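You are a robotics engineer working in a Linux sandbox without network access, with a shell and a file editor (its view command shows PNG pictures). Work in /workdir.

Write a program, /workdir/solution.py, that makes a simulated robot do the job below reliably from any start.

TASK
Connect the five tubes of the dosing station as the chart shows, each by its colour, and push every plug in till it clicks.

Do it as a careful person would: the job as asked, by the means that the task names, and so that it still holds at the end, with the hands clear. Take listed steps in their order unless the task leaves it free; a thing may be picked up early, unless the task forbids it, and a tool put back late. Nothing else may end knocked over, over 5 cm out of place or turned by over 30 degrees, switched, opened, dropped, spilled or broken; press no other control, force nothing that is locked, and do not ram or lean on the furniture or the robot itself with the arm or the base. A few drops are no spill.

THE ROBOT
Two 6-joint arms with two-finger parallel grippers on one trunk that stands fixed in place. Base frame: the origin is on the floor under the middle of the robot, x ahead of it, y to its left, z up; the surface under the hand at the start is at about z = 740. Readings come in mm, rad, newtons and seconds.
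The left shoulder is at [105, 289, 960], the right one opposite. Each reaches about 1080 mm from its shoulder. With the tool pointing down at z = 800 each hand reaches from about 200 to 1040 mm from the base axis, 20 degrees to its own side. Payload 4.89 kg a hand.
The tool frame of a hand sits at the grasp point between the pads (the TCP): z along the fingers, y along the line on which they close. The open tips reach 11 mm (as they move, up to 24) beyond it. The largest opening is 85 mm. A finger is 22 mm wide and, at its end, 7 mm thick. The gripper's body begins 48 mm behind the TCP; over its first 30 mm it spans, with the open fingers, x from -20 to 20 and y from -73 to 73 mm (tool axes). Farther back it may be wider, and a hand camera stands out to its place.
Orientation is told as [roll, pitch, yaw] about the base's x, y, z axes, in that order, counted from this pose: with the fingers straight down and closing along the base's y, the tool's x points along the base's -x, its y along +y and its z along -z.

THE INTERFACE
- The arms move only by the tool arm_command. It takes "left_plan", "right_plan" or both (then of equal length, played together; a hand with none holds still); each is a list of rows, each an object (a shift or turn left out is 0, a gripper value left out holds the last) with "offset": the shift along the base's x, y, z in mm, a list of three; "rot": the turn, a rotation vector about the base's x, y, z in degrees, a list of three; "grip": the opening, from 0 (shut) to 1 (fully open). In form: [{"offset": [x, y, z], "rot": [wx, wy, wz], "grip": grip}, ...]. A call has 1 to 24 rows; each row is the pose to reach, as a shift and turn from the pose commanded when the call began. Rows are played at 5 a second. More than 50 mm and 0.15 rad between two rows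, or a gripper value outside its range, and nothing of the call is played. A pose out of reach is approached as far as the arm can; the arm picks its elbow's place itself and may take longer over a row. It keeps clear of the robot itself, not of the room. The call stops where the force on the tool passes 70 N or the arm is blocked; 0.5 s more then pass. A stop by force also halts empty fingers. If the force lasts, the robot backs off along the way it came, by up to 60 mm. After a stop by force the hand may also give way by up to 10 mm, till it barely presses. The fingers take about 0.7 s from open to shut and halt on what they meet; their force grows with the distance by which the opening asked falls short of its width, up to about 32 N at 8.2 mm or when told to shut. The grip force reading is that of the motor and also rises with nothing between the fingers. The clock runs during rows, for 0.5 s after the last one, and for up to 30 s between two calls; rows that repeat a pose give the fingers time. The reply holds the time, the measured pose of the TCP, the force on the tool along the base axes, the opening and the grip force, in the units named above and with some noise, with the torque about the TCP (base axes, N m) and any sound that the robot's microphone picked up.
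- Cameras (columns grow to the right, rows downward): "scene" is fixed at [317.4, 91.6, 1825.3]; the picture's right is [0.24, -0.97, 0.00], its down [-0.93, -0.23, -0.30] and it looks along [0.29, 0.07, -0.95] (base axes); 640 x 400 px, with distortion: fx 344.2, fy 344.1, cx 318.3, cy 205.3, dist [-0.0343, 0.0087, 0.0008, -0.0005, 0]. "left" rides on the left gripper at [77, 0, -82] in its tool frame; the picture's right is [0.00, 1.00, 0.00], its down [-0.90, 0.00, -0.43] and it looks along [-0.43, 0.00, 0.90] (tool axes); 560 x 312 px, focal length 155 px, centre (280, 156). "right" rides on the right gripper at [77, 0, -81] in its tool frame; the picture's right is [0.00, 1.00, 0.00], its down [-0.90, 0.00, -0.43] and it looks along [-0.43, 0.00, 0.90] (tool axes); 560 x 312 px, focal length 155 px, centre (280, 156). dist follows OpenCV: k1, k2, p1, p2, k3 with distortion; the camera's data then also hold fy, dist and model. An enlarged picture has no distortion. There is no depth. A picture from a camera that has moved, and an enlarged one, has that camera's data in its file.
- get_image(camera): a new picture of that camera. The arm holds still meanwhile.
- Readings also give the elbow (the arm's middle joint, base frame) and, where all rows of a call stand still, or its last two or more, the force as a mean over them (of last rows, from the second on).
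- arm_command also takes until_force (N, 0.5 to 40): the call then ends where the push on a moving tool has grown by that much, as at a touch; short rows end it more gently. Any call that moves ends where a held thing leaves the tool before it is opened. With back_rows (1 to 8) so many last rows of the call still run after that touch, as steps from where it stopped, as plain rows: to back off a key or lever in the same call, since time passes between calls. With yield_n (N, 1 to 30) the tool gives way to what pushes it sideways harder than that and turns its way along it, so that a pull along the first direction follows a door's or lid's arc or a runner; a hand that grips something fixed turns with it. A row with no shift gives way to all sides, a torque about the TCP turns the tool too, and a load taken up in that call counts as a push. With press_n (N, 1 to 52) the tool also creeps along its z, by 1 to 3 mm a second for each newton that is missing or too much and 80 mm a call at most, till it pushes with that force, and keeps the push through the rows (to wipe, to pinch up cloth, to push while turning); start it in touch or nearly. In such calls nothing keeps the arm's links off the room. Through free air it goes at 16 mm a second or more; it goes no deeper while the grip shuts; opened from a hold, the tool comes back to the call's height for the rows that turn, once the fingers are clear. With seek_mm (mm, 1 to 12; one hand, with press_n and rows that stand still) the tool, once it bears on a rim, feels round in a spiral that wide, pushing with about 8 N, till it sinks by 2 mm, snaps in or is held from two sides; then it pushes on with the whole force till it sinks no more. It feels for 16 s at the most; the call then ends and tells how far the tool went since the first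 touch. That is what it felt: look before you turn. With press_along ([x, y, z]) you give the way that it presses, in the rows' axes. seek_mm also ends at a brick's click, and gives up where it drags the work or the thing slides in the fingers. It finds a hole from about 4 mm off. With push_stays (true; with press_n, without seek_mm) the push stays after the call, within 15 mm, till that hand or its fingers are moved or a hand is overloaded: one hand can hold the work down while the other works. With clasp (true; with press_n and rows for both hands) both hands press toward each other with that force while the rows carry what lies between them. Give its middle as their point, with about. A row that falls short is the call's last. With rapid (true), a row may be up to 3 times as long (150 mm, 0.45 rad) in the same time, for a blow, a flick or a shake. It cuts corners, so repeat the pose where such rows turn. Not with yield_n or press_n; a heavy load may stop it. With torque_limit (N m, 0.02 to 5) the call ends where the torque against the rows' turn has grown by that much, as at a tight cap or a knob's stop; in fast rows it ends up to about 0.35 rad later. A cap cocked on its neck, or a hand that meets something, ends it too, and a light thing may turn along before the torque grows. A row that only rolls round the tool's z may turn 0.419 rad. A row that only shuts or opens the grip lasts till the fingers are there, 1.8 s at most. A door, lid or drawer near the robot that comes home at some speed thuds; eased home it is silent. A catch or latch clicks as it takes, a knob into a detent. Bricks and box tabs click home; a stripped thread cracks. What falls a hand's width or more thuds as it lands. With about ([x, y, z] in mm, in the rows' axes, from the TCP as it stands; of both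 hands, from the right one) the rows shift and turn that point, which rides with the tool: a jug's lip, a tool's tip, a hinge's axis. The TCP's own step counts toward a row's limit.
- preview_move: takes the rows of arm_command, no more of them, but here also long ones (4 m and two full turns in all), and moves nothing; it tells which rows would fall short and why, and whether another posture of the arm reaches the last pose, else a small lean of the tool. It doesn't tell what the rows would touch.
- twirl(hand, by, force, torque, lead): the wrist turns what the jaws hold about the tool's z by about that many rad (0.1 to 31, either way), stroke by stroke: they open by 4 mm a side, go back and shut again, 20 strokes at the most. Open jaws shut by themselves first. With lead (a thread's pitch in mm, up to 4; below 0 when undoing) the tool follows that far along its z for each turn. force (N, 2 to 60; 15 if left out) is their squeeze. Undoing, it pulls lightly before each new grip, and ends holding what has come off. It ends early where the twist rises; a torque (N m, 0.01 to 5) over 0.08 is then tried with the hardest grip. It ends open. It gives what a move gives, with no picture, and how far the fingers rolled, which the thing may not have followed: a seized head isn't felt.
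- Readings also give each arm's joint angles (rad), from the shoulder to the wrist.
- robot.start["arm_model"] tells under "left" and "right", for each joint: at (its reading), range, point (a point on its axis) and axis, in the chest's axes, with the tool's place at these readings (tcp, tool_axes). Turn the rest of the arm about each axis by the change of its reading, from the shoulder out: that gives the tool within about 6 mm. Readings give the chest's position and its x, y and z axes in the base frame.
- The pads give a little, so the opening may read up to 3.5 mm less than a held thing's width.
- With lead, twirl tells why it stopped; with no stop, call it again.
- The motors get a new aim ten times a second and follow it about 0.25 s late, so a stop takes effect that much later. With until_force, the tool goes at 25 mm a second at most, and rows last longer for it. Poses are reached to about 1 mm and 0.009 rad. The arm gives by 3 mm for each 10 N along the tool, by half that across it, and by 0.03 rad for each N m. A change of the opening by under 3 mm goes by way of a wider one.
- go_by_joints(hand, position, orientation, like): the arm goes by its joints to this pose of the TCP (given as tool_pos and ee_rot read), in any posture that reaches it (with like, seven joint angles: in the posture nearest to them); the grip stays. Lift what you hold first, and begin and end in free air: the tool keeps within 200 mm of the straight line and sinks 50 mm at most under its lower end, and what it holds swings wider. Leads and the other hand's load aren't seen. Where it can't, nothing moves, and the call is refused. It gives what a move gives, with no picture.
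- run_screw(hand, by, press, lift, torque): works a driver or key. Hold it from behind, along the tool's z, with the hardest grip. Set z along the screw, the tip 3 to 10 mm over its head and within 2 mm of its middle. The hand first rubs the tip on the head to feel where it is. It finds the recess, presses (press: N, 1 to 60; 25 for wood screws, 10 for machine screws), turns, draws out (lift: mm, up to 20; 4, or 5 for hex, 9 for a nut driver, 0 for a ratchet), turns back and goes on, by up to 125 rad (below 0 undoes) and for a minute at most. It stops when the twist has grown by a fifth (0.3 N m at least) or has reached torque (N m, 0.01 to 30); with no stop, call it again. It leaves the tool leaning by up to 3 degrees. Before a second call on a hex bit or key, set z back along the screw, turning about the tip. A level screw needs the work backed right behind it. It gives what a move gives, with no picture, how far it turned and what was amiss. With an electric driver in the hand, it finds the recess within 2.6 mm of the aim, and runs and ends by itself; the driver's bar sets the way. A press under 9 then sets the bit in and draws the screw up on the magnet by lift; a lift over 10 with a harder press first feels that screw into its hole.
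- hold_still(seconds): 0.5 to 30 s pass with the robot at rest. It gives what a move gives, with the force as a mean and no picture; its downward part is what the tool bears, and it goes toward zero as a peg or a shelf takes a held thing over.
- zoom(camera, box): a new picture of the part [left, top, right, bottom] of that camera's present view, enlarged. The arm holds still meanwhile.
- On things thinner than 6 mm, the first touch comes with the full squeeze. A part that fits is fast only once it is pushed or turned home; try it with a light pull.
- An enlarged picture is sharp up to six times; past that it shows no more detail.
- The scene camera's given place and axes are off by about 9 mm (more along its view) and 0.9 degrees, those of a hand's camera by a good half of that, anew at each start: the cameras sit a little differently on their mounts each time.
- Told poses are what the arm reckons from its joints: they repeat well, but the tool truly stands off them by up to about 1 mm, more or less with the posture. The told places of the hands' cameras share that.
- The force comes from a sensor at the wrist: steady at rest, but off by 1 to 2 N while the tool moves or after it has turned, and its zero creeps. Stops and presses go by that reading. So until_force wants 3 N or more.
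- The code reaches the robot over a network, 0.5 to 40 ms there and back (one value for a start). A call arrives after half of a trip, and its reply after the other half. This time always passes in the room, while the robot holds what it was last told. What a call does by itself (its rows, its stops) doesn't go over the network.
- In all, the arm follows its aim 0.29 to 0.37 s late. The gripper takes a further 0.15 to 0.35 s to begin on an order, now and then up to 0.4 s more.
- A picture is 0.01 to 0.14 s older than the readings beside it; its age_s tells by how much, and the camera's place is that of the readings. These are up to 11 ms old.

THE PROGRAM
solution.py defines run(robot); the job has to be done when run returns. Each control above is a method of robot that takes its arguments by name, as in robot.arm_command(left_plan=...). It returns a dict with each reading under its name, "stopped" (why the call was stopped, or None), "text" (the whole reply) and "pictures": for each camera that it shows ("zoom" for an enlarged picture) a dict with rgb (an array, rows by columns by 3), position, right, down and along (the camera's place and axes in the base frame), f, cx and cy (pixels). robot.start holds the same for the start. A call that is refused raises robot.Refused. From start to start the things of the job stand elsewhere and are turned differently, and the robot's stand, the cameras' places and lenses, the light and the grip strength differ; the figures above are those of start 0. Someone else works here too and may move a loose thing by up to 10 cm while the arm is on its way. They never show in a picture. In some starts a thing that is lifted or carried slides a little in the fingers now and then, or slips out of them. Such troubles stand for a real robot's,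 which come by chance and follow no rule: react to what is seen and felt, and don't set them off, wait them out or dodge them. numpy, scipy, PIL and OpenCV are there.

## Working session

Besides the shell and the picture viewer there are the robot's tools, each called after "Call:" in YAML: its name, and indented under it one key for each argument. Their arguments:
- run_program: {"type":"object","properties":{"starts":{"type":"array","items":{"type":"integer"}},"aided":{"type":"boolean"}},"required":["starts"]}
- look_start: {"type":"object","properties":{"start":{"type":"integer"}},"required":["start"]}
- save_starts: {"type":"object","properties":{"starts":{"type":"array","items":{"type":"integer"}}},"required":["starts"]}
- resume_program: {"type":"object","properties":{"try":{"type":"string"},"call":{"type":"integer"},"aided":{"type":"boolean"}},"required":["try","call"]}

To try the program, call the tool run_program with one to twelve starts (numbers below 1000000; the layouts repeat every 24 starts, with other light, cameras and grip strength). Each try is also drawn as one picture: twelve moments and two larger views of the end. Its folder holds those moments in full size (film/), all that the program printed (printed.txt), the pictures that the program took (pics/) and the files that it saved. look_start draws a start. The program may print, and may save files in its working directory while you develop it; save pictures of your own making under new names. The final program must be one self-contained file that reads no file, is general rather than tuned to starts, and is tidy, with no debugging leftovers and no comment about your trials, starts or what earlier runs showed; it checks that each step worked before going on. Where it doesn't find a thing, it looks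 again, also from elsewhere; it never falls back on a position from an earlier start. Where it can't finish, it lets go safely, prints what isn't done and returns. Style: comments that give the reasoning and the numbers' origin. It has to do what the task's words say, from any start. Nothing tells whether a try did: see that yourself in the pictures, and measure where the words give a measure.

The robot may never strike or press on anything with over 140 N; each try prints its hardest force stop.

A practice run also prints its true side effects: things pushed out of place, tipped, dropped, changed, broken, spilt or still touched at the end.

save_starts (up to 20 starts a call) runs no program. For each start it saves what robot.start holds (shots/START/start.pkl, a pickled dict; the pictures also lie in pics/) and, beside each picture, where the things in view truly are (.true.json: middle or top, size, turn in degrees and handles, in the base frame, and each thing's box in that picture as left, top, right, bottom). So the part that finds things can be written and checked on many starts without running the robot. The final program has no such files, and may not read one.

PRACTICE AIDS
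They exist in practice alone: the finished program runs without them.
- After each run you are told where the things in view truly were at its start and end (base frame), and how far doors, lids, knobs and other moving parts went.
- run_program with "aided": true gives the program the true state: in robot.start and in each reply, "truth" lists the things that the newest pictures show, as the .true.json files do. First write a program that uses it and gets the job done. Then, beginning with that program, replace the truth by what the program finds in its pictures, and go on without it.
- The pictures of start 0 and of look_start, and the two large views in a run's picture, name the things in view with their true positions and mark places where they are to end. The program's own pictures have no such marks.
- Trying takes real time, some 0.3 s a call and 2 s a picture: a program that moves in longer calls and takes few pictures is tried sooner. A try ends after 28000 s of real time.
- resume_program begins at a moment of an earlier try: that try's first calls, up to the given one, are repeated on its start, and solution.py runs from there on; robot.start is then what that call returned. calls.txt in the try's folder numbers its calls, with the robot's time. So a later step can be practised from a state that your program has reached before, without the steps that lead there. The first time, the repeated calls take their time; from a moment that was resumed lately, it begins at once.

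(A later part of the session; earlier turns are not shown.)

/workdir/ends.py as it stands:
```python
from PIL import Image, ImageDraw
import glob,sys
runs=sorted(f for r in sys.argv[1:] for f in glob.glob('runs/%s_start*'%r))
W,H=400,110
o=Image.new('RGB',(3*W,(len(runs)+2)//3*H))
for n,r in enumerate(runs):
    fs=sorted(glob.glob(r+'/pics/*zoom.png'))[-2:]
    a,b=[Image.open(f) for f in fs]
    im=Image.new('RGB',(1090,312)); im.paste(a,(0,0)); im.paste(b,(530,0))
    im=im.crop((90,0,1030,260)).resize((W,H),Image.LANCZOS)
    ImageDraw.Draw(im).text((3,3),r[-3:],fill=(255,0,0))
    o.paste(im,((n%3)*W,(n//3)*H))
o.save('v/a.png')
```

Call:
run_program:
  starts: [240,241,242,243,244,245,246,247,248,249,250,251]

```text
start 240: the program ran to its end; ended at 609 s after 328 calls; force stops 0; side effects: none; picture: runs/022_start240/film.png
truly, at the start (base frame, mm): blue tube middle [620.0, 391.0, 745.0]; blue plug middle [600.0, 577.0, 748.0], turned 6.0 degrees; blue plug middle [638.0, 204.0, 748.0], turned 6.0 degrees; blue tube middle [654.0, 204.0, 745.0]; blue plug middle [662.0, 391.0, 748.0], turned -2.0 degrees; blue plug middle [649.0, 16.0, 748.0], turned -2.0 degrees; white tube middle [522.0, 163.0, 745.0]; white plug middle [546.0, 349.0, 748.0], turned -8.0 degrees; white plug middle [497.0, -23.0, 748.0], turned -8.0 degrees; yellow tube middle [585.0, -9.0, 745.0]; yellow plug middle [583.0, 179.0, 748.0], turned 1.0 degrees; yellow plug middle [589.0, -196.0, 748.0], turned 1.0 degrees; yellow tube middle [448.0, 27.0, 745.0]; yellow plug middle [464.0, 214.0, 748.0], turned -5.0 degrees; yellow plug middle [431.0, -160.0, 748.0], turned -5.0 degrees; gum can middle [741.0, -171.0, 851.0], turned -96.0 degrees
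truly, at the end (base frame, mm): blue tube middle [567.0, 469.0, 771.0]; blue plug middle [650.0, 531.0, 790.0], turned -93.0 degrees; blue plug middle [677.0, 430.0, 790.0], turned 90.0 degrees; blue tube middle [586.0, 277.0, 773.0]; blue plug middle [677.0, 370.0, 790.0], turned -90.0 degrees; blue plug middle [673.0, 175.0, 790.0], turned 91.0 degrees; white tube middle [581.0, 192.0, 775.0]; white plug middle [677.0, 275.0, 790.0], turned -90.0 degrees; white plug middle [675.0, 119.0, 790.0], turned 91.0 degrees; yellow tube middle [567.0, -97.0, 772.0]; yellow plug middle [677.0, -71.0, 790.0], turned -90.0 degrees; yellow plug middle [649.0, -162.0, 790.0], turned 84.0 degrees; yellow tube middle [578.0, 18.0, 771.0]; yellow plug middle [675.0, 63.0, 790.0], turned -89.0 degrees; yellow plug middle [677.0, -11.0, 790.0], turned 89.0 degrees
All five tubes are connected.

start 241: the program ran to its end; ended at 609 s after 320 calls; force stops 0; side effects: none; picture: runs/022_start241/film.png
truly, at the start (base frame, mm): blue tube middle [643.0, 243.0, 745.0]; blue plug middle [641.0, 431.0, 748.0], turned 0.0 degrees; blue plug middle [643.0, 56.0, 748.0], turned 0.0 degrees; blue tube middle [574.0, 321.0, 745.0]; blue plug middle [581.0, 508.0, 748.0], turned -2.0 degrees; blue plug middle [568.0, 133.0, 748.0], turned -2.0 degrees; white tube middle [504.0, 74.0, 745.0]; white plug middle [506.0, 262.0, 748.0], turned -1.0 degrees; white plug middle [502.0, -113.0, 748.0], turned -1.0 degrees; yellow tube middle [600.0, -42.0, 745.0]; yellow plug middle [629.0, 144.0, 748.0], turned -9.0 degrees; yellow plug middle [570.0, -227.0, 748.0], turned -13.0 degrees; yellow tube middle [591.0, 37.0, 745.0]; yellow plug middle [609.0, 224.0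, 748.0], turned -5.0 degrees; yellow plug middle [563.0, -148.0, 748.0], turned -10.0 degrees; gum can middle [815.0, -224.0, 851.0], turned -97.0 degrees
truly, at the end (base frame, mm): blue tube middle [638.0, 220.0, 773.0]; blue plug middle [727.0, 320.0, 790.0], turned -90.0 degrees; blue plug middle [727.0, 128.0, 790.0], turned 90.0 degrees; blue tube middle [624.0, 436.0, 772.0]; blue plug middle [717.0, 479.0, 790.0], turned -92.0 degrees; blue plug middle [727.0, 380.0, 790.0], turned 90.0 degrees; white tube middle [632.0, 143.0, 776.0]; white plug middle [727.0, 225.0, 790.0], turned -90.0 degrees; white plug middle [727.0, 72.0, 790.0], turned 90.0 degrees; yellow tube middle [628.0, -154.0, 772.0]; yellow plug middle [727.0, -121.0, 790.0], turned -90.0 degrees; yellow plug middle [724.0, -214.0, 790.0], turned 83.0 degrees; yellow tube middle [629.0, -27.0, 771.0]; yellow plug middle [728.0, 16.0, 790.0], turned -90.0 degrees; yellow plug middle [728.0, -61.0, 790.0], turned 90.0 degrees
All five tubes are connected.

start 242: the program ran to its end; ended at 661 s after 353 calls; force stops 0; side effects: none; picture: runs/022_start242/film.png
truly, at the start (base frame, mm): blue tube middle [662.0, 281.0, 745.0]; blue plug middle [631.0, 466.0, 748.0], turned 3.0 degrees; blue plug middle [718.0, 102.0, 748.0], turned 20.0 degrees; blue tube middle [629.0, 197.0, 745.0]; blue plug middle [590.0, 380.0, 748.0], turned 13.0 degrees; blue plug middle [672.0, 14.0, 748.0], turned 17.0 degrees; white tube middle [498.0, 109.0, 745.0]; white plug middle [511.0, 297.0, 748.0], turned -3.0 degrees; white plug middle [486.0, -78.0, 748.0], turned -4.0 degrees; yellow tube middle [634.0, 70.0, 745.0]; yellow plug middle [623.0, 258.0, 748.0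], turned 1.0 degrees; yellow plug middle [643.0, -117.0, 748.0], turned 3.0 degrees; yellow tube middle [535.0, -68.0, 745.0]; yellow plug middle [606.0, 105.0, 748.0], turned -29.0 degrees; yellow plug middle [507.0, -250.0, 748.0], turned 0.0 degrees; developer can middle [810.0, 496.0, 851.0], turned -81.0 degrees
truly, at the end (base frame, mm): blue tube middle [626.0, 416.0, 770.0]; blue plug middle [720.0, 482.0, 790.0], turned -81.0 degrees; blue plug middle [728.0, 380.0, 790.0], turned 90.0 degrees; blue tube middle [638.0, 229.0, 773.0]; blue plug middle [728.0, 320.0, 790.0], turned -90.0 degrees; blue plug middle [727.0, 128.0, 790.0], turned 90.0 degrees; white tube middle [630.0, 139.0, 773.0]; white plug middle [722.0, 221.0, 790.0], turned -88.0 degrees; white plug middle [728.0, 72.0, 790.0], turned 90.0 degrees; yellow tube middle [623.0, -12.0, 771.0]; yellow plug middle [727.0, 16.0, 790.0], turned -90.0 degrees; yellow plug middle [714.0, -62.0, 790.0], turned 90.0 degrees; yellow tube middle [622.0, -176.0, 771.0]; yellow plug middle [714.0, -122.0, 790.0], turned -90.0 degrees; yellow plug middle [725.0, -212.0, 790.0], turned 89.0 degrees
All five tubes are connected.

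start 243: the program ran to its end; ended at 673 s after 344 calls; force stops 0; side effects: none; picture: runs/022_start243/film.png
truly, at the start (base frame, mm): blue tube middle [666.0, 237.0, 745.0]; blue plug middle [675.0, 425.0, 748.0], turned -3.0 degrees; blue plug middle [670.0, 50.0, 748.0], turned 4.0 degrees; blue tube middle [532.0, 214.0, 745.0]; blue plug middle [511.0, 400.0, 748.0], turned 7.0 degrees; blue plug middle [540.0, 28.0, 748.0], turned -4.0 degrees; white tube middle [483.0, 105.0, 745.0]; white plug middle [473.0, 293.0, 748.0], turned 3.0 degrees; white plug middle [493.0, -82.0, 748.0], turned 3.0 degrees; yellow tube middle [658.0, 0.0, 744.0]; yellow plug middle [679.0, 186.0, 748.0], turned -4.0 degrees; yellow plug middle [643.0, -187.0, 748.0], turned -5.0 degrees; yellow tube middle [558.0, -1.0, 745.0]; yellow plug middle [602.0, 181.0, 748.0], turned -15.0 degrees; yellow plug middle [507.0, -182.0, 748.0], turned -15.0 degrees; developer can middle [820.0, 475.0, 851.0], turned -90.0 degrees
truly, at the end (base frame, mm): blue tube middle [625.0, 423.0, 770.0]; blue plug middle [728.0, 475.0, 790.0], turned -90.0 degrees; blue plug middle [719.0, 381.0, 790.0], turned 91.0 degrees; blue tube middle [634.0, 227.0, 773.0]; blue plug middle [719.0, 321.0, 790.0], turned -89.0 degrees; blue plug middle [728.0, 128.0, 790.0], turned 90.0 degrees; white tube middle [632.0, 144.0, 775.0]; white plug middle [728.0, 225.0, 790.0], turned -90.0 degrees; white plug middle [727.0, 72.0, 790.0], turned 90.0 degrees; yellow tube middle [629.0, -15.0, 771.0]; yellow plug middle [727.0, 16.0, 790.0], turned -90.0 degrees; yellow plug middle [727.0, -61.0, 790.0], turned 90.0 degrees; yellow tube middle [621.0, -160.0, 771.0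]; yellow plug middle [728.0, -121.0, 790.0], turned -90.0 degrees; yellow plug middle [710.0, -209.0, 790.0], turned 79.0 degrees
All five tubes are connected.

start 244: the program ran to its end; ended at 675 s after 364 calls; force stops 0; side effects: none; picture: runs/022_start244/film.png
truly, at the start (base frame, mm): blue tube middle [738.0, 330.0, 745.0]; blue plug middle [742.0, 517.0, 748.0], turned -1.0 degrees; blue plug middle [733.0, 142.0, 748.0], turned -1.0 degrees; blue tube middle [605.0, 355.0, 745.0]; blue plug middle [591.0, 542.0, 748.0], turned 4.0 degrees; blue plug middle [632.0, 170.0, 748.0], turned 11.0 degrees; white tube middle [606.0, 207.0, 745.0]; white plug middle [574.0, 392.0, 748.0], turned 10.0 degrees; white plug middle [637.0, 23.0, 748.0], turned 10.0 degrees; yellow tube middle [671.0, 118.0, 745.0]; yellow plug middle [651.0, 305.0, 748.0], turned 7.0 degrees; yellow plug middle [694.0, -68.0, 748.0], turned 7.0 degrees; yellow tube middle [599.0, 41.0, 745.0]; yellow plug middle [565.0, 225.0, 748.0], turned 10.0 degrees; yellow plug middle [632.0, -144.0, 748.0], turned 10.0 degrees; gum can middle [828.0, -121.0, 851.0], turned -95.0 degrees
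truly, at the end (base frame, mm): blue tube middle [688.0, 320.0, 772.0]; blue plug middle [777.0, 420.0, 790.0], turned -90.0 degrees; blue plug middle [777.0, 228.0, 790.0], turned 90.0 degrees; blue tube middle [671.0, 534.0, 771.0]; blue plug middle [761.0, 583.0, 790.0], turned -90.0 degrees; blue plug middle [778.0, 480.0, 790.0], turned 90.0 degrees; white tube middle [682.0, 243.0, 774.0]; white plug middle [777.0, 325.0, 790.0], turned -90.0 degrees; white plug middle [777.0, 172.0, 790.0], turned 90.0 degrees; yellow tube middle [679.0, 84.0, 769.0]; yellow plug middle [777.0, 116.0, 790.0], turned -90.0 degrees; yellow plug middle [777.0, 39.0, 790.0], turned 90.0 degrees; yellow tube middle [659.0, -60.0, 770.0]; yellow plug middle [777.0, -21.0, 790.0], turned -90.0 degrees; yellow plug middle [736.0, -113.0, 790.0], turned 85.0 degrees
All five tubes are connected.

start 245: the program ran to its end; ended at 610 s after 321 calls; force stops 0; side effects: none; picture: runs/022_start245/film.png
truly, at the start (base frame, mm): blue tube middle [642.0, 281.0, 745.0]; blue plug middle [623.0, 468.0, 748.0], turned 6.0 degrees; blue plug middle [659.0, 95.0, 748.0], turned 6.0 degrees; blue tube middle [573.0, 240.0, 745.0]; blue plug middle [579.0, 428.0, 748.0], turned -1.0 degrees; blue plug middle [570.0, 53.0, 748.0], turned -1.0 degrees; white tube middle [468.0, 184.0, 745.0]; white plug middle [463.0, 371.0, 748.0], turned 1.0 degrees; white plug middle [462.0, -4.0, 748.0], turned -4.0 degrees; yellow tube middle [653.0, -12.0, 745.0]; yellow plug middle [624.0, 173.0, 748.0], turned 9.0 degrees; yellow plug middle [684.0, -197.0, 748.0], turned 9.0 degrees; yellow tube middle [483.0, 6.0, 745.0]; yellow plug middle [459.0, 192.0, 748.0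], turned 8.0 degrees; yellow plug middle [501.0, -181.0, 748.0], turned 6.0 degrees; gum can middle [811.0, -224.0, 851.0], turned -95.0 degrees
truly, at the end (base frame, mm): blue tube middle [620.0, 412.0, 771.0]; blue plug middle [706.0, 472.0, 790.0], turned -89.0 degrees; blue plug middle [727.0, 380.0, 790.0], turned 90.0 degrees; blue tube middle [637.0, 228.0, 773.0]; blue plug middle [726.0, 320.0, 790.0], turned -90.0 degrees; blue plug middle [727.0, 128.0, 790.0], turned 90.0 degrees; white tube middle [632.0, 144.0, 774.0]; white plug middle [727.0, 225.0, 790.0], turned -90.0 degrees; white plug middle [727.0, 72.0, 790.0], turned 90.0 degrees; yellow tube middle [626.0, -155.0, 770.0]; yellow plug middle [727.0, -121.0, 790.0], turned -90.0 degrees; yellow plug middle [719.0, -216.0, 790.0], turned 85.0 degrees; yellow tube middle [629.0, -30.0, 770.0]; yellow plug middle [727.0, 16.0, 790.0], turned -90.0 degrees; yellow plug middle [727.0, -61.0, 790.0], turned 90.0 degrees
All five tubes are connected.

start 246: the program ran to its end; ended at 598 s after 320 calls; force stops 0; side effects: none; picture: runs/022_start246/film.png
truly, at the start (base frame, mm): blue tube middle [662.0, 295.0, 745.0]; blue plug middle [649.0, 483.0, 748.0], turned 4.0 degrees; blue plug middle [673.0, 108.0, 748.0], turned 4.0 degrees; blue tube middle [541.0, 296.0, 745.0]; blue plug middle [510.0, 481.0, 748.0], turned 10.0 degrees; blue plug middle [573.0, 112.0, 748.0], turned 10.0 degrees; white tube middle [540.0, 96.0, 745.0]; white plug middle [516.0, 282.0, 748.0], turned 7.0 degrees; white plug middle [563.0, -90.0, 748.0], turned 7.0 degrees; yellow tube middle [609.0, 6.0, 745.0]; yellow plug middle [601.0, 193.0, 748.0], turned 3.0 degrees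; yellow plug middle [619.0, -182.0, 748.0], turned 3.0 degrees; yellow tube middle [494.0, -53.0, 745.0]; yellow plug middle [523.0, 133.0, 748.0], turned -9.0 degrees; yellow plug middle [464.0, -238.0, 748.0], turned -9.0 degrees; gum can middle [819.0, -215.0, 851.0], turned -90.0 degrees
truly, at the end (base frame, mm): blue tube middle [638.0, 218.0, 773.0]; blue plug middle [728.0, 317.0, 790.0], turned -90.0 degrees; blue plug middle [728.0, 127.0, 790.0], turned 90.0 degrees; blue tube middle [626.0, 435.0, 773.0]; blue plug middle [721.0, 479.0, 790.0], turned -93.0 degrees; blue plug middle [727.0, 377.0, 790.0], turned 90.0 degrees; white tube middle [632.0, 143.0, 775.0]; white plug middle [727.0, 225.0, 790.0], turned -90.0 degrees; white plug middle [728.0, 71.0, 790.0], turned 90.0 degrees; yellow tube middle [629.0, -15.0, 773.0]; yellow plug middle [728.0, 15.0, 790.0], turned -90.0 degrees; yellow plug middle [727.0, -61.0, 790.0], turned 90.0 degrees; yellow tube middle [629.0, -175.0, 772.0]; yellow plug middle [727.0, -121.0, 790.0], turned -90.0 degrees; yellow plug middle [727.0, -215.0, 790.0], turned 90.0 degrees
All five tubes are connected.

start 247: the program ran to its end; ended at 665 s after 349 calls; force stops 0; side effects: none; picture: runs/022_start247/film.png
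truly, at the start (base frame, mm): blue tube middle [674.0, 182.0, 748.0]; blue plug middle [691.0, 367.0, 748.0], turned -10.0 degrees; blue plug middle [700.0, 0.0, 749.0], turned 19.0 degrees; blue tube middle [551.0, 212.0, 745.0]; blue plug middle [535.0, 399.0, 748.0], turned 6.0 degrees; blue plug middle [566.0, 26.0, 748.0], turned 3.0 degrees; white tube middle [488.0, 90.0, 745.0]; white plug middle [509.0, 276.0, 748.0], turned -2.0 degrees; white plug middle [451.0, -94.0, 748.0], turned -13.0 degrees; yellow tube middle [637.0, -59.0, 745.0]; yellow plug middle [684.0, 122.0, 748.0], turned -12.0 degrees; yellow plug middle [598.0, -242.0, 748.0], turned -12.0 degrees; yellow tube middle [581.0, 21.0, 745.0]; yellow plug middle [598.0, 207.0, 748.0], turned -6.0 degrees; yellow plug middle [555.0, -165.0, 748.0], turned -8.0 degrees; gum can middle [815.0, -213.0, 851.0], turned -89.0 degrees
truly, at the end (base frame, mm): blue tube middle [635.0, 222.0, 772.0]; blue plug middle [728.0, 320.0, 790.0], turned -90.0 degrees; blue plug middle [723.0, 131.0, 790.0], turned 90.0 degrees; blue tube middle [615.0, 419.0, 772.0]; blue plug middle [700.0, 469.0, 790.0], turned -83.0 degrees; blue plug middle [727.0, 380.0, 790.0], turned 90.0 degrees; white tube middle [629.0, 146.0, 775.0]; white plug middle [727.0, 225.0, 790.0], turned -90.0 degrees; white plug middle [723.0, 75.0, 790.0], turned 90.0 degrees; yellow tube middle [627.0, -159.0, 772.0]; yellow plug middle [727.0, -121.0, 790.0], turned -90.0 degrees; yellow plug middle [722.0, -215.0, 790.0], turned 91.0 degrees; yellow tube middle [627.0, -30.0, 771.0]; yellow plug middle [722.0, 19.0, 790.0], turned -90.0 degrees; yellow plug middle [727.0, -61.0, 790.0], turned 90.0 degrees
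All five tubes are connected.

start 248: the program ran to its end; ended at 641 s after 349 calls; force stops 0; side effects: none; picture: runs/022_start248/film.png
truly, at the start (base frame, mm): blue tube middle [657.0, 245.0, 745.0]; blue plug middle [637.0, 431.0, 748.0], turned 6.0 degrees; blue plug middle [675.0, 58.0, 748.0], turned 6.0 degrees; blue tube middle [581.0, 317.0, 745.0]; blue plug middle [590.0, 504.0, 748.0], turned -3.0 degrees; blue plug middle [573.0, 129.0, 748.0], turned -3.0 degrees; white tube middle [593.0, 132.0, 745.0]; white plug middle [619.0, 318.0, 748.0], turned -8.0 degrees; white plug middle [568.0, -54.0, 748.0], turned -8.0 degrees; yellow tube middle [596.0, -18.0, 745.0]; yellow plug middle [628.0, 166.0, 748.0], turned -14.0 degrees; yellow plug middle [576.0, -205.0, 748.0], turned -6.0 degrees; yellow tube middle [515.0, 59.0, 745.0]; yellow plug middle [522.0, 246.0, 748.0], turned -2.0 degrees; yellow plug middle [508.0, -129.0, 748.0], turned -2.0 degrees; gum can middle [780.0, -218.0, 851.0], turned -93.0 degrees
truly, at the end (base frame, mm): blue tube middle [637.0, 219.0, 775.0]; blue plug middle [728.0, 320.0, 790.0], turned -90.0 degrees; blue plug middle [728.0, 128.0, 790.0], turned 90.0 degrees; blue tube middle [622.0, 426.0, 771.0]; blue plug middle [715.0, 470.0, 790.0], turned -87.0 degrees; blue plug middle [728.0, 380.0, 790.0], turned 90.0 degrees; white tube middle [608.0, 131.0, 774.0]; white plug middle [672.0, 221.0, 790.0], turned -89.0 degrees; white plug middle [727.0, 71.0, 790.0], turned 90.0 degrees; yellow tube middle [613.0, -148.0, 770.0]; yellow plug middle [727.0, -121.0, 790.0], turned -90.0 degrees; yellow plug middle [689.0, -213.0, 790.0], turned 87.0 degrees; yellow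 tube middle [629.0, -30.0, 772.0]; yellow plug middle [727.0, 16.0, 790.0], turned -90.0 degrees; yellow plug middle [728.0, -61.0, 790.0], turned 90.0 degrees
All five tubes are connected.

start 249: the program ran to its end; ended at 628 s after 334 calls; force stops 0; side effects: none; picture: runs/022_start249/film.png
truly, at the start (base frame, mm): blue tube middle [664.0, 311.0, 746.0]; blue plug middle [636.0, 496.0, 748.0], turned 8.0 degrees; blue plug middle [703.0, 128.0, 748.0], turned 18.0 degrees; blue tube middle [681.0, 228.0, 745.0]; blue plug middle [697.0, 415.0, 748.0], turned -4.0 degrees; blue plug middle [667.0, 41.0, 748.0], turned -3.0 degrees; white tube middle [497.0, 143.0, 745.0]; white plug middle [517.0, 330.0, 748.0], turned -6.0 degrees; white plug middle [477.0, -43.0, 748.0], turned -6.0 degrees; yellow tube middle [637.0, -70.0, 745.0]; yellow plug middle [615.0, 116.0, 748.0], turned 7.0 degrees; yellow plug middle [662.0, -256.0, 748.0], turned 7.0 degrees; yellow tube middle [524.0, 27.0, 745.0]; yellow plug middle [538.0, 214.0, 748.0], turned -5.0 degrees; yellow plug middle [507.0, -160.0, 748.0], turned -5.0 degrees; gum can middle [802.0, -229.0, 851.0], turned -101.0 degrees
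truly, at the end (base frame, mm): blue tube middle [621.0, 422.0, 771.0]; blue plug middle [716.0, 480.0, 790.0], turned -87.0 degrees; blue plug middle [721.0, 383.0, 790.0], turned 88.0 degrees; blue tube middle [635.0, 230.0, 772.0]; blue plug middle [720.0, 323.0, 790.0], turned -91.0 degrees; blue plug middle [727.0, 128.0, 790.0], turned 90.0 degrees; white tube middle [630.0, 140.0, 774.0]; white plug middle [724.0, 220.0, 790.0], turned -89.0 degrees; white plug middle [727.0, 72.0, 790.0], turned 90.0 degrees; yellow tube middle [617.0, -147.0, 772.0]; yellow plug middle [717.0, -118.0, 790.0], turned -92.0 degrees; yellow plug middle [712.0, -211.0, 790.0], turned 79.0 degrees; yellow tube middle [625.0, -24.0, 772.0]; yellow plug middle [727.0, 16.0, 790.0], turned -90.0 degrees; yellow plug middle [719.0, -58.0, 790.0], turned 88.0 degrees
All five tubes are connected.

start 250: the program ran to its end; ended at 591 s after 322 calls; force stops 0; side effects: none; picture: runs/022_start250/film.png
truly, at the start (base frame, mm): blue tube middle [652.0, 287.0, 745.0]; blue plug middle [647.0, 475.0, 748.0], turned 1.0 degrees; blue plug middle [654.0, 100.0, 748.0], turned 1.0 degrees; blue tube middle [621.0, 170.0, 745.0]; blue plug middle [592.0, 355.0, 748.0], turned 9.0 degrees; blue plug middle [652.0, -15.0, 748.0], turned 9.0 degrees; white tube middle [475.0, 141.0, 745.0]; white plug middle [476.0, 329.0, 748.0], turned -1.0 degrees; white plug middle [473.0, -46.0, 748.0], turned -1.0 degrees; yellow tube middle [600.0, -46.0, 745.0]; yellow plug middle [591.0, 142.0, 748.0], turned 3.0 degrees; yellow plug middle [612.0, -233.0, 748.0], turned 3.0 degrees; yellow tube middle [534.0, -5.0, 745.0]; yellow plug middle [531.0, 183.0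, 748.0], turned 1.0 degrees; yellow plug middle [536.0, -192.0, 748.0], turned 1.0 degrees; developer can middle [801.0, 481.0, 851.0], turned -86.0 degrees
truly, at the end (base frame, mm): blue tube middle [619.0, 418.0, 770.0]; blue plug middle [709.0, 475.0, 790.0], turned -86.0 degrees; blue plug middle [723.0, 382.0, 790.0], turned 88.0 degrees; blue tube middle [626.0, 229.0, 773.0]; blue plug middle [720.0, 322.0, 790.0], turned -92.0 degrees; blue plug middle [706.0, 123.0, 790.0], turned 92.0 degrees; white tube middle [623.0, 144.0, 776.0]; white plug middle [727.0, 225.0, 790.0], turned -90.0 degrees; white plug middle [709.0, 67.0, 790.0], turned 92.0 degrees; yellow tube middle [629.0, -161.0, 771.0]; yellow plug middle [727.0, -121.0, 790.0], turned -90.0 degrees; yellow plug middle [727.0, -215.0, 790.0], turned 90.0 degrees; yellow tube middle [621.0, -38.0, 770.0]; yellow plug middle [710.0, 11.0, 790.0], turned -88.0 degrees; yellow plug middle [726.0, -61.0, 790.0], turned 90.0 degrees
All five tubes are connected.

start 251: the program ran to its end; ended at 591 s after 321 calls; force stops 0; side effects: none; picture: runs/022_start251/film.png
truly, at the start (base frame, mm): blue tube middle [542.0, 183.0, 745.0]; blue plug middle [653.0, 316.0, 748.0], turned -23.0 degrees; blue plug middle [388.0, 129.0, 703.0], turned -91.0 degrees; blue tube middle [592.0, 167.0, 747.0]; blue plug middle [567.0, 351.0, 748.0], turned 8.0 degrees; blue plug middle [656.0, -8.0, 748.0], turned 27.0 degrees; white tube middle [501.0, 244.0, 745.0]; white plug middle [528.0, 429.0, 748.0], turned -8.0 degrees; white plug middle [475.0, 58.0, 748.0], turned -6.0 degrees; yellow tube middle [636.0, -43.0, 749.0]; yellow plug middle [693.0, 135.0, 748.0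], turned -21.0 degrees; yellow plug middle [596.0, -226.0, 748.0], turned -11.0 degrees; yellow tube middle [558.0, 68.0, 747.0]; yellow plug middle [589.0, 251.0, 749.0], turned -24.0 degrees; yellow plug middle [569.0, -118.0, 748.0], turned 8.0 degrees; gum can middle [819.0, -215.0, 851.0], turned -90.0 degrees
truly, at the end (base frame, mm): blue tube middle [631.0, 413.0, 769.0]; blue plug middle [727.0, 475.0, 790.0], turned -89.0 degrees; blue plug middle [726.0, 380.0, 790.0], turned 90.0 degrees; blue tube middle [637.0, 228.0, 773.0]; blue plug middle [727.0, 320.0, 790.0], turned -90.0 degrees; blue plug middle [727.0, 128.0, 790.0], turned 90.0 degrees; white tube middle [632.0, 145.0, 774.0]; white plug middle [728.0, 225.0, 790.0], turned -90.0 degrees; white plug middle [727.0, 72.0, 790.0], turned 89.0 degrees; yellow tube middle [629.0, -160.0, 771.0]; yellow plug middle [727.0, -121.0, 790.0], turned -90.0 degrees; yellow plug middle [727.0, -215.0, 790.0], turned 90.0 degrees; yellow tube middle [629.0, -26.0, 772.0]; yellow plug middle [727.0, 16.0, 790.0], turned -90.0 degrees; yellow plug middle [727.0, -61.0, 790.0], turned 90.0 degrees
All five tubes are connected.
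```

```bash
cd /workdir; python ends.py 022; cp v/a.png v/ends022.png
```

```text
(no output)
```

Call:
run_program:
  starts: [252,253,254,255,256,257,258,259,260,261,262,263]

```text
start 252: the program ran to its end; ended at 757 s after 386 calls; force stops 0; side effects: none; picture: runs/023_start252/film.png
truly, at the start (base frame, mm): blue tube middle [700.0, 287.0, 745.0]; blue plug middle [697.0, 475.0, 748.0], turned -1.0 degrees; blue plug middle [722.0, 102.0, 748.0], turned 11.0 degrees; blue tube middle [522.0, 247.0, 745.0]; blue plug middle [545.0, 434.0, 748.0], turned -7.0 degrees; blue plug middle [502.0, 61.0, 748.0], turned -7.0 degrees; white tube middle [500.0, 150.0, 745.0]; white plug middle [511.0, 337.0, 748.0], turned -4.0 degrees; white plug middle [488.0, -37.0, 748.0], turned -4.0 degrees; yellow tube middle [685.0, 81.0, 745.0]; yellow plug middle [674.0, 268.0, 748.0], turned 4.0 degrees; yellow plug middle [702.0, -106.0, 748.0], turned 4.0 degrees; yellow tube middle [558.0, -5.0, 745.0]; yellow plug middle [607.0, 176.0, 748.0], turned -15.0 degrees; yellow plug middle [509.0, -186.0, 748.0], turned -15.0 degrees; developer can middle [806.0, 476.0, 851.0], turned -92.0 degrees
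truly, at the end (base frame, mm): blue tube middle [624.0, 421.0, 771.0]; blue plug middle [714.0, 480.0, 790.0], turned -92.0 degrees; blue plug middle [728.0, 380.0, 790.0], turned 90.0 degrees; blue tube middle [636.0, 228.0, 778.0]; blue plug middle [727.0, 320.0, 790.0], turned -89.0 degrees; blue plug middle [727.0, 128.0, 790.0], turned 90.0 degrees; white tube middle [625.0, 142.0, 770.0]; white plug middle [708.0, 227.0, 790.0], turned -90.0 degrees; white plug middle [727.0, 72.0, 790.0], turned 90.0 degrees; yellow tube middle [627.0, -24.0, 775.0]; yellow plug middle [727.0, 16.0, 790.0], turned 89.0 degrees; yellow plug middle [727.0, -58.0, 790.0], turned -90.0 degrees; yellow tube middle [629.0, -173.0, 772.0]; yellow plug middle [727.0, -118.0, 790.0], turned -90.0 degrees; yellow plug middle [727.0, -215.0, 790.0], turned 90.0 degrees
All five tubes are connected.

start 253: the program ran to its end; ended at 629 s after 335 calls; force stops 0; side effects: none; picture: runs/023_start253/film.png
truly, at the start (base frame, mm): blue tube middle [580.0, 323.0, 747.0]; blue plug middle [578.0, 510.0, 748.0], turned -2.0 degrees; blue plug middle [598.0, 136.0, 748.0], turned 9.0 degrees; blue tube middle [569.0, 148.0, 744.0]; blue plug middle [600.0, 333.0, 748.0], turned -9.0 degrees; blue plug middle [535.0, -36.0, 748.0], turned -12.0 degrees; white tube middle [393.0, 124.0, 745.0]; white plug middle [408.0, 311.0, 748.0], turned -5.0 degrees; white plug middle [378.0, -63.0, 748.0], turned -5.0 degrees; yellow tube middle [507.0, -76.0, 745.0]; yellow plug middle [546.0, 104.0, 748.0], turned -23.0 degrees; yellow plug middle [505.0, -262.0, 748.0], turned 0.0 degrees; yellow tube middle [456.0, 16.0, 745.0]; yellow plug middle [515.0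, 194.0, 748.0], turned -24.0 degrees; yellow plug middle [400.0, -163.0, 748.0], turned -18.0 degrees; developer can middle [711.0, 471.0, 851.0], turned -90.0 degrees
truly, at the end (base frame, mm): blue tube middle [526.0, 416.0, 770.0]; blue plug middle [619.0, 470.0, 790.0], turned -90.0 degrees; blue plug middle [628.0, 380.0, 790.0], turned 90.0 degrees; blue tube middle [537.0, 228.0, 772.0]; blue plug middle [627.0, 320.0, 790.0], turned -90.0 degrees; blue plug middle [627.0, 128.0, 790.0], turned 90.0 degrees; white tube middle [532.0, 144.0, 774.0]; white plug middle [627.0, 225.0, 790.0], turned -90.0 degrees; white plug middle [627.0, 72.0, 790.0], turned 90.0 degrees; yellow tube middle [529.0, -160.0, 770.0]; yellow plug middle [627.0, -121.0, 790.0], turned -90.0 degrees; yellow plug middle [627.0, -215.0, 790.0], turned 90.0 degrees; yellow tube middle [529.0, -30.0, 771.0]; yellow plug middle [627.0, 16.0, 790.0], turned -90.0 degrees; yellow plug middle [627.0, -61.0, 790.0], turned 90.0 degrees; developer can middle [711.0, 471.0, 851.0], turned -90.0 degrees
All five tubes are connected.

start 254: the program ran to its end; ended at 689 s after 355 calls; force stops 0; side effects: none; picture: runs/023_start254/film.png
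truly, at the start (base frame, mm): blue tube middle [593.0, 182.0, 746.0]; blue plug middle [624.0, 367.0, 749.0], turned -10.0 degrees; blue plug middle [562.0, -3.0, 748.0], turned -9.0 degrees; blue tube middle [621.0, 244.0, 745.0]; blue plug middle [572.0, 425.0, 748.0], turned 15.0 degrees; blue plug middle [645.0, 60.0, 748.0], turned -1.0 degrees; white tube middle [463.0, -1.0, 745.0]; white plug middle [459.0, 186.0, 748.0], turned 1.0 degrees; white plug middle [466.0, -189.0, 748.0], turned 1.0 degrees; yellow tube middle [676.0, 96.0, 745.0]; yellow plug middle [695.0, 282.0, 748.0], turned -6.0 degrees; yellow plug middle [655.0, -90.0, 748.0], turned -7.0 degrees; yellow tube middle [532.0, 43.0, 745.0]; yellow plug middle [543.0, 230.0, 748.0], turned -4.0 degrees; yellow plug middle [519.0, -144.0, 748.0], turned -4.0 degrees; gum pump middle [819.0, -91.0, 796.0], turned -90.0 degrees
truly, at the end (base frame, mm): blue tube middle [636.0, 226.0, 779.0]; blue plug middle [727.0, 320.0, 790.0], turned 91.0 degrees; blue plug middle [727.0, 128.0, 790.0], turned -91.0 degrees; blue tube middle [611.0, 419.0, 770.0]; blue plug middle [691.0, 470.0, 790.0], turned -86.0 degrees; blue plug middle [727.0, 380.0, 790.0], turned 90.0 degrees; white tube middle [631.0, 146.0, 776.0]; white plug middle [725.0, 229.0, 790.0], turned -92.0 degrees; white plug middle [727.0, 72.0, 790.0], turned 90.0 degrees; yellow tube middle [629.0, -15.0, 770.0]; yellow plug middle [727.0, 16.0, 790.0], turned -90.0 degrees; yellow plug middle [727.0, -61.0, 790.0], turned 90.0 degrees; yellow tube middle [621.0, -171.0, 771.0]; yellow plug middle [727.0, -121.0, 790.0], turned -90.0 degrees; yellow plug middle [712.0, -214.0, 790.0], turned 90.0 degrees
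All five tubes are connected.

start 255: the program ran to its end; ended at 708 s after 363 calls; force stops 0; side effects: none; picture: runs/023_start255/film.png
truly, at the start (base frame, mm): blue tube middle [723.0, 358.0, 745.0]; blue plug middle [705.0, 545.0, 748.0], turned 5.0 degrees; blue plug middle [740.0, 171.0, 748.0], turned 5.0 degrees; blue tube middle [677.0, 220.0, 746.0]; blue plug middle [673.0, 407.0, 748.0], turned 6.0 degrees; blue plug middle [650.0, 36.0, 748.0], turned -15.0 degrees; white tube middle [558.0, 124.0, 746.0]; white plug middle [555.0, 311.0, 748.0], turned -1.0 degrees; white plug middle [594.0, -57.0, 749.0], turned 24.0 degrees; yellow tube middle [692.0, 98.0, 745.0]; yellow plug middle [652.0, 281.0, 748.0], turned 13.0 degrees; yellow plug middle [734.0, -85.0, 748.0], turned 12.0 degrees; yellow tube middle [562.0, 19.0, 745.0]; yellow plug middle [592.0, 204.0, 748.0], turned -10.0 degrees; yellow plug middle [530.0, -166.0, 748.0], turned -8.0 degrees; gum pump middle [869.0, -41.0, 796.0], turned -90.0 degrees
truly, at the end (base frame, mm): blue tube middle [675.0, 460.0, 770.0]; blue plug middle [766.0, 519.0, 790.0], turned -84.0 degrees; blue plug middle [778.0, 430.0, 790.0], turned 90.0 degrees; blue tube middle [687.0, 278.0, 773.0]; blue plug middle [777.0, 370.0, 790.0], turned -90.0 degrees; blue plug middle [777.0, 178.0, 790.0], turned 90.0 degrees; white tube middle [681.0, 191.0, 776.0]; white plug middle [776.0, 271.0, 790.0], turned -89.0 degrees; white plug middle [777.0, 122.0, 790.0], turned 90.0 degrees; yellow tube middle [679.0, 35.0, 770.0]; yellow plug middle [777.0, 66.0, 790.0], turned -90.0 degrees; yellow plug middle [777.0, -11.0, 790.0], turned 90.0 degrees; yellow tube middle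 [674.0, -125.0, 772.0]; yellow plug middle [777.0, -71.0, 790.0], turned -90.0 degrees; yellow plug middle [768.0, -171.0, 790.0], turned 88.0 degrees
All five tubes are connected.

start 256: the program ran to its end; ended at 776 s after 398 calls; force stops 0; side effects: none; picture: runs/023_start256/film.png
truly, at the start (base frame, mm): blue tube middle [674.0, 347.0, 745.0]; blue plug middle [696.0, 534.0, 748.0], turned -7.0 degrees; blue plug middle [650.0, 161.0, 748.0], turned -7.0 degrees; blue tube middle [580.0, 246.0, 745.0]; blue plug middle [588.0, 433.0, 748.0], turned -2.0 degrees; blue plug middle [575.0, 58.0, 748.0], turned -2.0 degrees; white tube middle [550.0, 118.0, 745.0]; white plug middle [512.0, 301.0, 748.0], turned 12.0 degrees; white plug middle [582.0, -66.0, 748.0], turned 11.0 degrees; yellow tube middle [660.0, 83.0, 745.0]; yellow plug middle [617.0, 266.0, 748.0], turned 13.0 degrees; yellow plug middle [704.0, -99.0, 748.0], turned 13.0 degrees; yellow tube middle [504.0, 23.0, 745.0]; yellow plug middle [448.0, 202.0, 748.0], turned 19.0 degrees; yellow plug middle [542.0, -160.0, 748.0], turned 8.0 degrees; gum can middle [797.0, -214.0, 851.0], turned -89.0 degrees
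truly, at the end (base frame, mm): blue tube middle [626.0, 417.0, 770.0]; blue plug middle [719.0, 482.0, 790.0], turned -82.0 degrees; blue plug middle [728.0, 380.0, 790.0], turned 90.0 degrees; blue tube middle [638.0, 229.0, 773.0]; blue plug middle [728.0, 320.0, 790.0], turned -90.0 degrees; blue plug middle [727.0, 128.0, 790.0], turned 90.0 degrees; white tube middle [624.0, 139.0, 772.0]; white plug middle [709.0, 223.0, 790.0], turned -90.0 degrees; white plug middle [728.0, 72.0, 790.0], turned 90.0 degrees; yellow tube middle [629.0, -15.0, 771.0]; yellow plug middle [727.0, 16.0, 790.0], turned -90.0 degrees; yellow plug middle [727.0, -61.0, 790.0], turned 90.0 degrees; yellow tube middle [617.0, -170.0, 772.0]; yellow plug middle [727.0, -121.0, 790.0], turned -90.0 degrees; yellow plug middle [705.0, -216.0, 790.0], turned 91.0 degrees
All five tubes are connected.

start 257: the program ran to its end; ended at 646 s after 341 calls; force stops 0; side effects: none; picture: runs/023_start257/film.png
truly, at the start (base frame, mm): blue tube middle [639.0, 234.0, 745.0]; blue plug middle [662.0, 420.0, 748.0], turned -7.0 degrees; blue plug middle [615.0, 48.0, 748.0], turned -7.0 degrees; blue tube middle [501.0, 358.0, 745.0]; blue plug middle [508.0, 545.0, 748.0], turned 1.0 degrees; blue plug middle [456.0, 180.0, 748.0], turned -26.0 degrees; white tube middle [544.0, 272.0, 745.0]; white plug middle [577.0, 457.0, 748.0], turned -11.0 degrees; white plug middle [508.0, 88.0, 748.0], turned -14.0 degrees; yellow tube middle [582.0, 130.0, 745.0]; yellow plug middle [628.0, 312.0, 748.0], turned -14.0 degrees; yellow plug middle [539.0, -52.0, 748.0], turned -14.0 degrees; yellow tube middle [437.0, 89.0, 745.0]; yellow plug middle [412.0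, 275.0, 748.0], turned 7.0 degrees; yellow plug middle [460.0, -96.0, 748.0], turned 7.0 degrees; gum can middle [769.0, -165.0, 851.0], turned -90.0 degrees
truly, at the end (base frame, mm): blue tube middle [587.0, 269.0, 775.0]; blue plug middle [677.0, 370.0, 790.0], turned -90.0 degrees; blue plug middle [677.0, 173.0, 790.0], turned 91.0 degrees; blue tube middle [575.0, 482.0, 771.0]; blue plug middle [670.0, 530.0, 790.0], turned -86.0 degrees; blue plug middle [678.0, 430.0, 790.0], turned 90.0 degrees; white tube middle [584.0, 191.0, 771.0]; white plug middle [678.0, 275.0, 790.0], turned -90.0 degrees; white plug middle [678.0, 117.0, 790.0], turned 90.0 degrees; yellow tube middle [580.0, 33.0, 770.0]; yellow plug middle [678.0, 61.0, 790.0], turned -90.0 degrees; yellow plug middle [677.0, -11.0, 790.0], turned 90.0 degrees; yellow tube middle [579.0, -125.0, 772.0]; yellow plug middle [677.0, -71.0, 790.0], turned -90.0 degrees; yellow plug middle [677.0, -165.0, 790.0], turned 90.0 degrees
All five tubes are connected.

start 258: the program ran to its end; ended at 670 s after 350 calls; force stops 0; side effects: none; picture: runs/023_start258/film.png
truly, at the start (base frame, mm): blue tube middle [653.0, 438.0, 745.0]; blue plug middle [657.0, 625.0, 748.0], turned -2.0 degrees; blue plug middle [647.0, 250.0, 748.0], turned -5.0 degrees; blue tube middle [492.0, 330.0, 745.0]; blue plug middle [472.0, 517.0, 748.0], turned 8.0 degrees; blue plug middle [510.0, 144.0, 751.0], turned 7.0 degrees; white tube middle [533.0, 234.0, 744.0]; white plug middle [548.0, 421.0, 748.0], turned -5.0 degrees; white plug middle [516.0, 47.0, 748.0], turned -5.0 degrees; yellow tube middle [583.0, 147.0, 745.0]; yellow plug middle [569.0, 333.0, 748.0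], turned 14.0 degrees; yellow plug middle [555.0, -37.0, 748.0], turned -13.0 degrees; yellow tube middle [488.0, 42.0, 745.0]; yellow plug middle [461.0, 227.0, 748.0], turned 8.0 degrees; yellow plug middle [514.0, -144.0, 748.0], turned 8.0 degrees; gum pump middle [770.0, 9.0, 796.0], turned -90.0 degrees
truly, at the end (base frame, mm): blue tube middle [579.0, 522.0, 771.0]; blue plug middle [677.0, 575.0, 790.0], turned -91.0 degrees; blue plug middle [678.0, 480.0, 790.0], turned 90.0 degrees; blue tube middle [581.0, 329.0, 775.0]; blue plug middle [678.0, 420.0, 790.0], turned -90.0 degrees; blue plug middle [663.0, 227.0, 790.0], turned 92.0 degrees; white tube middle [575.0, 252.0, 779.0]; white plug middle [678.0, 325.0, 790.0], turned 90.0 degrees; white plug middle [665.0, 171.0, 790.0], turned -89.0 degrees; yellow tube middle [574.0, 80.0, 771.0]; yellow plug middle [667.0, 115.0, 790.0], turned -88.0 degrees; yellow plug middle [677.0, 37.0, 790.0], turned 90.0 degrees; yellow tube middle [579.0, -75.0, 772.0]; yellow plug middle [678.0, -23.0, 790.0], turned -90.0 degrees; yellow plug middle [677.0, -115.0, 790.0], turned 90.0 degrees
All five tubes are connected.

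start 259: the program ran to its end; ended at 899 s after 454 calls; force stops 0; side effects: none; picture: runs/023_start259/film.png
truly, at the start (base frame, mm): blue tube middle [661.0, 199.0, 745.0]; blue plug middle [676.0, 386.0, 748.0], turned -5.0 degrees; blue plug middle [644.0, 12.0, 748.0], turned -5.0 degrees; blue tube middle [548.0, 261.0, 744.0]; blue plug middle [550.0, 448.0, 748.0], turned 0.0 degrees; blue plug middle [538.0, 74.0, 748.0], turned -6.0 degrees; white tube middle [507.0, 124.0, 745.0]; white plug middle [529.0, 307.0, 748.0], turned 1.0 degrees; white plug middle [428.0, -42.0, 748.0], turned -37.0 degrees; yellow tube middle [637.0, -59.0, 745.0]; yellow plug middle [621.0, 128.0, 748.0], turned 6.0 degrees; yellow plug middle [657.0, -245.0, 748.0], turned 6.0 degrees; yellow tube middle [563.0, 15.0, 746.0]; yellow plug middle [543.0, 201.0, 750.0], turned 8.0 degrees; yellow plug middle [571.0, -172.0, 748.0], turned -1.0 degrees; gum can middle [819.0, -215.0, 851.0], turned -90.0 degrees
truly, at the end (base frame, mm): blue tube middle [634.0, 225.0, 785.0]; blue plug middle [712.0, 323.0, 790.0], turned -89.0 degrees; blue plug middle [726.0, 128.0, 790.0], turned 90.0 degrees; blue tube middle [616.0, 437.0, 770.0]; blue plug middle [716.0, 480.0, 790.0], turned -89.0 degrees; blue plug middle [712.0, 383.0, 790.0], turned 90.0 degrees; white tube middle [633.0, 143.0, 773.0]; white plug middle [728.0, 225.0, 790.0], turned -90.0 degrees; white plug middle [728.0, 72.0, 790.0], turned 90.0 degrees; yellow tube middle [628.0, -164.0, 772.0]; yellow plug middle [726.0, -126.0, 790.0], turned -89.0 degrees; yellow plug middle [727.0, -215.0, 790.0], turned 90.0 degrees; yellow tube middle [629.0, -34.0, 770.0];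 yellow plug middle [727.0, 16.0, 790.0], turned -90.0 degrees; yellow plug middle [726.0, -66.0, 790.0], turned 91.0 degrees
All five tubes are connected.

start 260: the program ran to its end; ended at 633 s after 334 calls; force stops 0; side effects: none; picture: runs/023_start260/film.png
truly, at the start (base frame, mm): blue tube middle [641.0, 192.0, 745.0]; blue plug middle [638.0, 380.0, 748.0], turned 1.0 degrees; blue plug middle [643.0, 5.0, 748.0], turned 1.0 degrees; blue tube middle [571.0, 156.0, 745.0]; blue plug middle [577.0, 343.0, 748.0], turned -2.0 degrees; blue plug middle [567.0, -32.0, 748.0], turned -2.0 degrees; white tube middle [487.0, 183.0, 745.0]; white plug middle [494.0, 371.0, 748.0], turned -2.0 degrees; white plug middle [478.0, -4.0, 748.0], turned -2.0 degrees; yellow tube middle [686.0, -72.0, 745.0]; yellow plug middle [706.0, 115.0, 748.0], turned -6.0 degrees; yellow plug middle [669.0, -258.0, 748.0], turned -6.0 degrees; yellow tube middle [507.0, 71.0, 745.0]; yellow plug middle [536.0, 256.0, 748.0], turned -9.0 degrees; yellow plug middle [477.0, -114.0, 748.0], turned -9.0 degrees; water can middle [820.0, 225.0, 851.0], turned -90.0 degrees
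truly, at the end (base frame, mm): blue tube middle [612.0, 406.0, 770.0]; blue plug middle [685.0, 473.0, 790.0], turned -85.0 degrees; blue plug middle [728.0, 380.0, 790.0], turned 90.0 degrees; blue tube middle [638.0, 228.0, 773.0]; blue plug middle [728.0, 320.0, 790.0], turned -90.0 degrees; blue plug middle [727.0, 128.0, 790.0], turned 90.0 degrees; white tube middle [632.0, 144.0, 775.0]; white plug middle [728.0, 225.0, 790.0], turned -90.0 degrees; white plug middle [728.0, 72.0, 790.0], turned 90.0 degrees; yellow tube middle [629.0, -160.0, 772.0]; yellow plug middle [727.0, -121.0, 790.0], turned -90.0 degrees; yellow plug middle [727.0, -215.0, 790.0], turned 90.0 degrees; yellow tube middle [629.0, -30.0, 771.0]; yellow plug middle [728.0, 16.0, 790.0], turned -90.0 degrees; yellow plug middle [727.0, -61.0, 790.0], turned 90.0 degrees
All five tubes are connected.

start 261: the program ran to its end; ended at 616 s after 323 calls; force stops 0; side effects: none; picture: runs/023_start261/film.png
truly, at the start (base frame, mm): blue tube middle [656.0, 232.0, 745.0]; blue plug middle [648.0, 419.0, 748.0], turned 3.0 degrees; blue plug middle [660.0, 44.0, 748.0], turned 2.0 degrees; blue tube middle [585.0, 318.0, 745.0]; blue plug middle [583.0, 506.0, 748.0], turned 2.0 degrees; blue plug middle [593.0, 131.0, 748.0], turned 2.0 degrees; white tube middle [427.0, 185.0, 745.0]; white plug middle [437.0, 372.0, 748.0], turned -3.0 degrees; white plug middle [416.0, -3.0, 748.0], turned -3.0 degrees; yellow tube middle [618.0, 106.0, 745.0]; yellow plug middle [596.0, 292.0, 748.0], turned 17.0 degrees; yellow plug middle [607.0, -80.0, 748.0], turned -6.0 degrees; yellow tube middle [458.0, -8.0, 745.0]; yellow plug middle [458.0, 179.0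, 748.0], turned 0.0 degrees; yellow plug middle [456.0, -196.0, 748.0], turned 0.0 degrees; gum pump middle [769.0, -41.0, 796.0], turned -90.0 degrees
truly, at the end (base frame, mm): blue tube middle [587.0, 270.0, 773.0]; blue plug middle [677.0, 370.0, 790.0], turned -90.0 degrees; blue plug middle [677.0, 178.0, 790.0], turned 90.0 degrees; blue tube middle [577.0, 479.0, 771.0]; blue plug middle [674.0, 520.0, 790.0], turned -86.0 degrees; blue plug middle [677.0, 430.0, 790.0], turned 90.0 degrees; white tube middle [582.0, 194.0, 775.0]; white plug middle [677.0, 275.0, 790.0], turned -90.0 degrees; white plug middle [677.0, 122.0, 790.0], turned 90.0 degrees; yellow tube middle [579.0, 35.0, 771.0]; yellow plug middle [676.0, 66.0, 790.0], turned -90.0 degrees; yellow plug middle [677.0, -11.0, 790.0], turned 90.0 degrees; yellow tube middle [579.0, -125.0, 771.0]; yellow plug middle [677.0, -71.0, 790.0], turned -90.0 degrees; yellow plug middle [677.0, -165.0, 790.0], turned 90.0 degrees
All five tubes are connected.

start 262: the program ran to its end; ended at 634 s after 335 calls; force stops 0; side effects: none; picture: runs/023_start262/film.png
truly, at the start (base frame, mm): blue tube middle [610.0, 284.0, 745.0]; blue plug middle [628.0, 471.0, 748.0], turned -6.0 degrees; blue plug middle [591.0, 97.0, 748.0], turned -6.0 degrees; blue tube middle [512.0, 339.0, 745.0]; blue plug middle [506.0, 526.0, 748.0], turned 2.0 degrees; blue plug middle [520.0, 152.0, 748.0], turned 2.0 degrees; white tube middle [536.0, 173.0, 745.0]; white plug middle [541.0, 360.0, 748.0], turned -2.0 degrees; white plug middle [530.0, -15.0, 748.0], turned -2.0 degrees; yellow tube middle [565.0, 43.0, 745.0]; yellow plug middle [559.0, 230.0, 748.0], turned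 2.0 degrees; yellow plug middle [573.0, -145.0, 748.0], turned 2.0 degrees; yellow tube middle [501.0, 59.0, 745.0]; yellow plug middle [497.0, 247.0, 748.0], turned 1.0 degrees; yellow plug middle [504.0, -128.0, 748.0], turned 1.0 degrees; gum can middle [741.0, -167.0, 851.0], turned -93.0 degrees
truly, at the end (base frame, mm): blue tube middle [587.0, 270.0, 773.0]; blue plug middle [676.0, 370.0, 790.0], turned -90.0 degrees; blue plug middle [677.0, 178.0, 790.0], turned 90.0 degrees; blue tube middle [576.0, 477.0, 770.0]; blue plug middle [671.0, 528.0, 790.0], turned -78.0 degrees; blue plug middle [677.0, 430.0, 790.0], turned 90.0 degrees; white tube middle [573.0, 187.0, 772.0]; white plug middle [657.0, 271.0, 790.0], turned -89.0 degrees; white plug middle [677.0, 122.0, 790.0], turned 90.0 degrees; yellow tube middle [567.0, -100.0, 771.0]; yellow plug middle [677.0, -71.0, 790.0], turned -90.0 degrees; yellow plug middle [649.0, -163.0, 790.0], turned 87.0 degrees; yellow tube middle [579.0, 21.0, 771.0]; yellow plug middle [677.0, 66.0, 790.0], turned -90.0 degrees; yellow plug middle [677.0, -11.0, 790.0], turned 90.0 degrees
All five tubes are connected.

start 263: the program ran to its end; ended at 602 s after 320 calls; force stops 0; side effects: none; picture: runs/023_start263/film.png
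truly, at the start (base frame, mm): blue tube middle [641.0, 322.0, 745.0]; blue plug middle [615.0, 507.0, 748.0], turned 8.0 degrees; blue plug middle [665.0, 136.0, 748.0], turned 8.0 degrees; blue tube middle [568.0, 170.0, 745.0]; blue plug middle [547.0, 356.0, 748.0], turned 15.0 degrees; blue plug middle [559.0, -17.0, 748.0], turned -7.0 degrees; white tube middle [468.0, 37.0, 745.0]; white plug middle [460.0, 224.0, 748.0], turned 2.0 degrees; white plug middle [474.0, -150.0, 748.0], turned 2.0 degrees; yellow tube middle [598.0, -9.0, 745.0]; yellow plug middle [614.0, 177.0, 748.0], turned -5.0 degrees; yellow plug middle [584.0, -196.0, 748.0], turned -5.0 degrees; yellow tube middle [582.0, 124.0, 749.0]; yellow plug middle [490.0, 277.0, 748.0], turned 45.0 degrees; yellow plug middle [584.0, -56.0, 748.0], turned -18.0 degrees; developer can middle [820.0, 475.0, 851.0], turned -90.0 degrees
truly, at the end (base frame, mm): blue tube middle [630.0, 421.0, 770.0]; blue plug middle [728.0, 475.0, 790.0], turned -90.0 degrees; blue plug middle [728.0, 380.0, 790.0], turned 90.0 degrees; blue tube middle [630.0, 232.0, 772.0]; blue plug middle [727.0, 320.0, 790.0], turned -90.0 degrees; blue plug middle [712.0, 130.0, 790.0], turned 90.0 degrees; white tube middle [624.0, 147.0, 776.0]; white plug middle [728.0, 225.0, 790.0], turned -90.0 degrees; white plug middle [712.0, 73.0, 790.0], turned 90.0 degrees; yellow tube middle [624.0, -159.0, 772.0]; yellow plug middle [727.0, -121.0, 790.0], turned -90.0 degrees; yellow plug middle [715.0, -222.0, 790.0], turned 87.0 degrees; yellow tube middle [623.0, -33.0, 770.0]; yellow plug middle [712.0, 18.0, 790.0], turned -90.0 degrees; yellow plug middle [727.0, -61.0, 790.0], turned 90.0 degrees
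All five tubes are connected.
```

```bash
cd /workdir; python ends.py 022 023; cmp solution.py sol_final2.py && cmp solution.py runs/023_start263/solution.py && echo same; cat runs/02[23]_start*/printed.txt | sort | uniq -c
```

```text
same
     24 All five tubes are connected.
```

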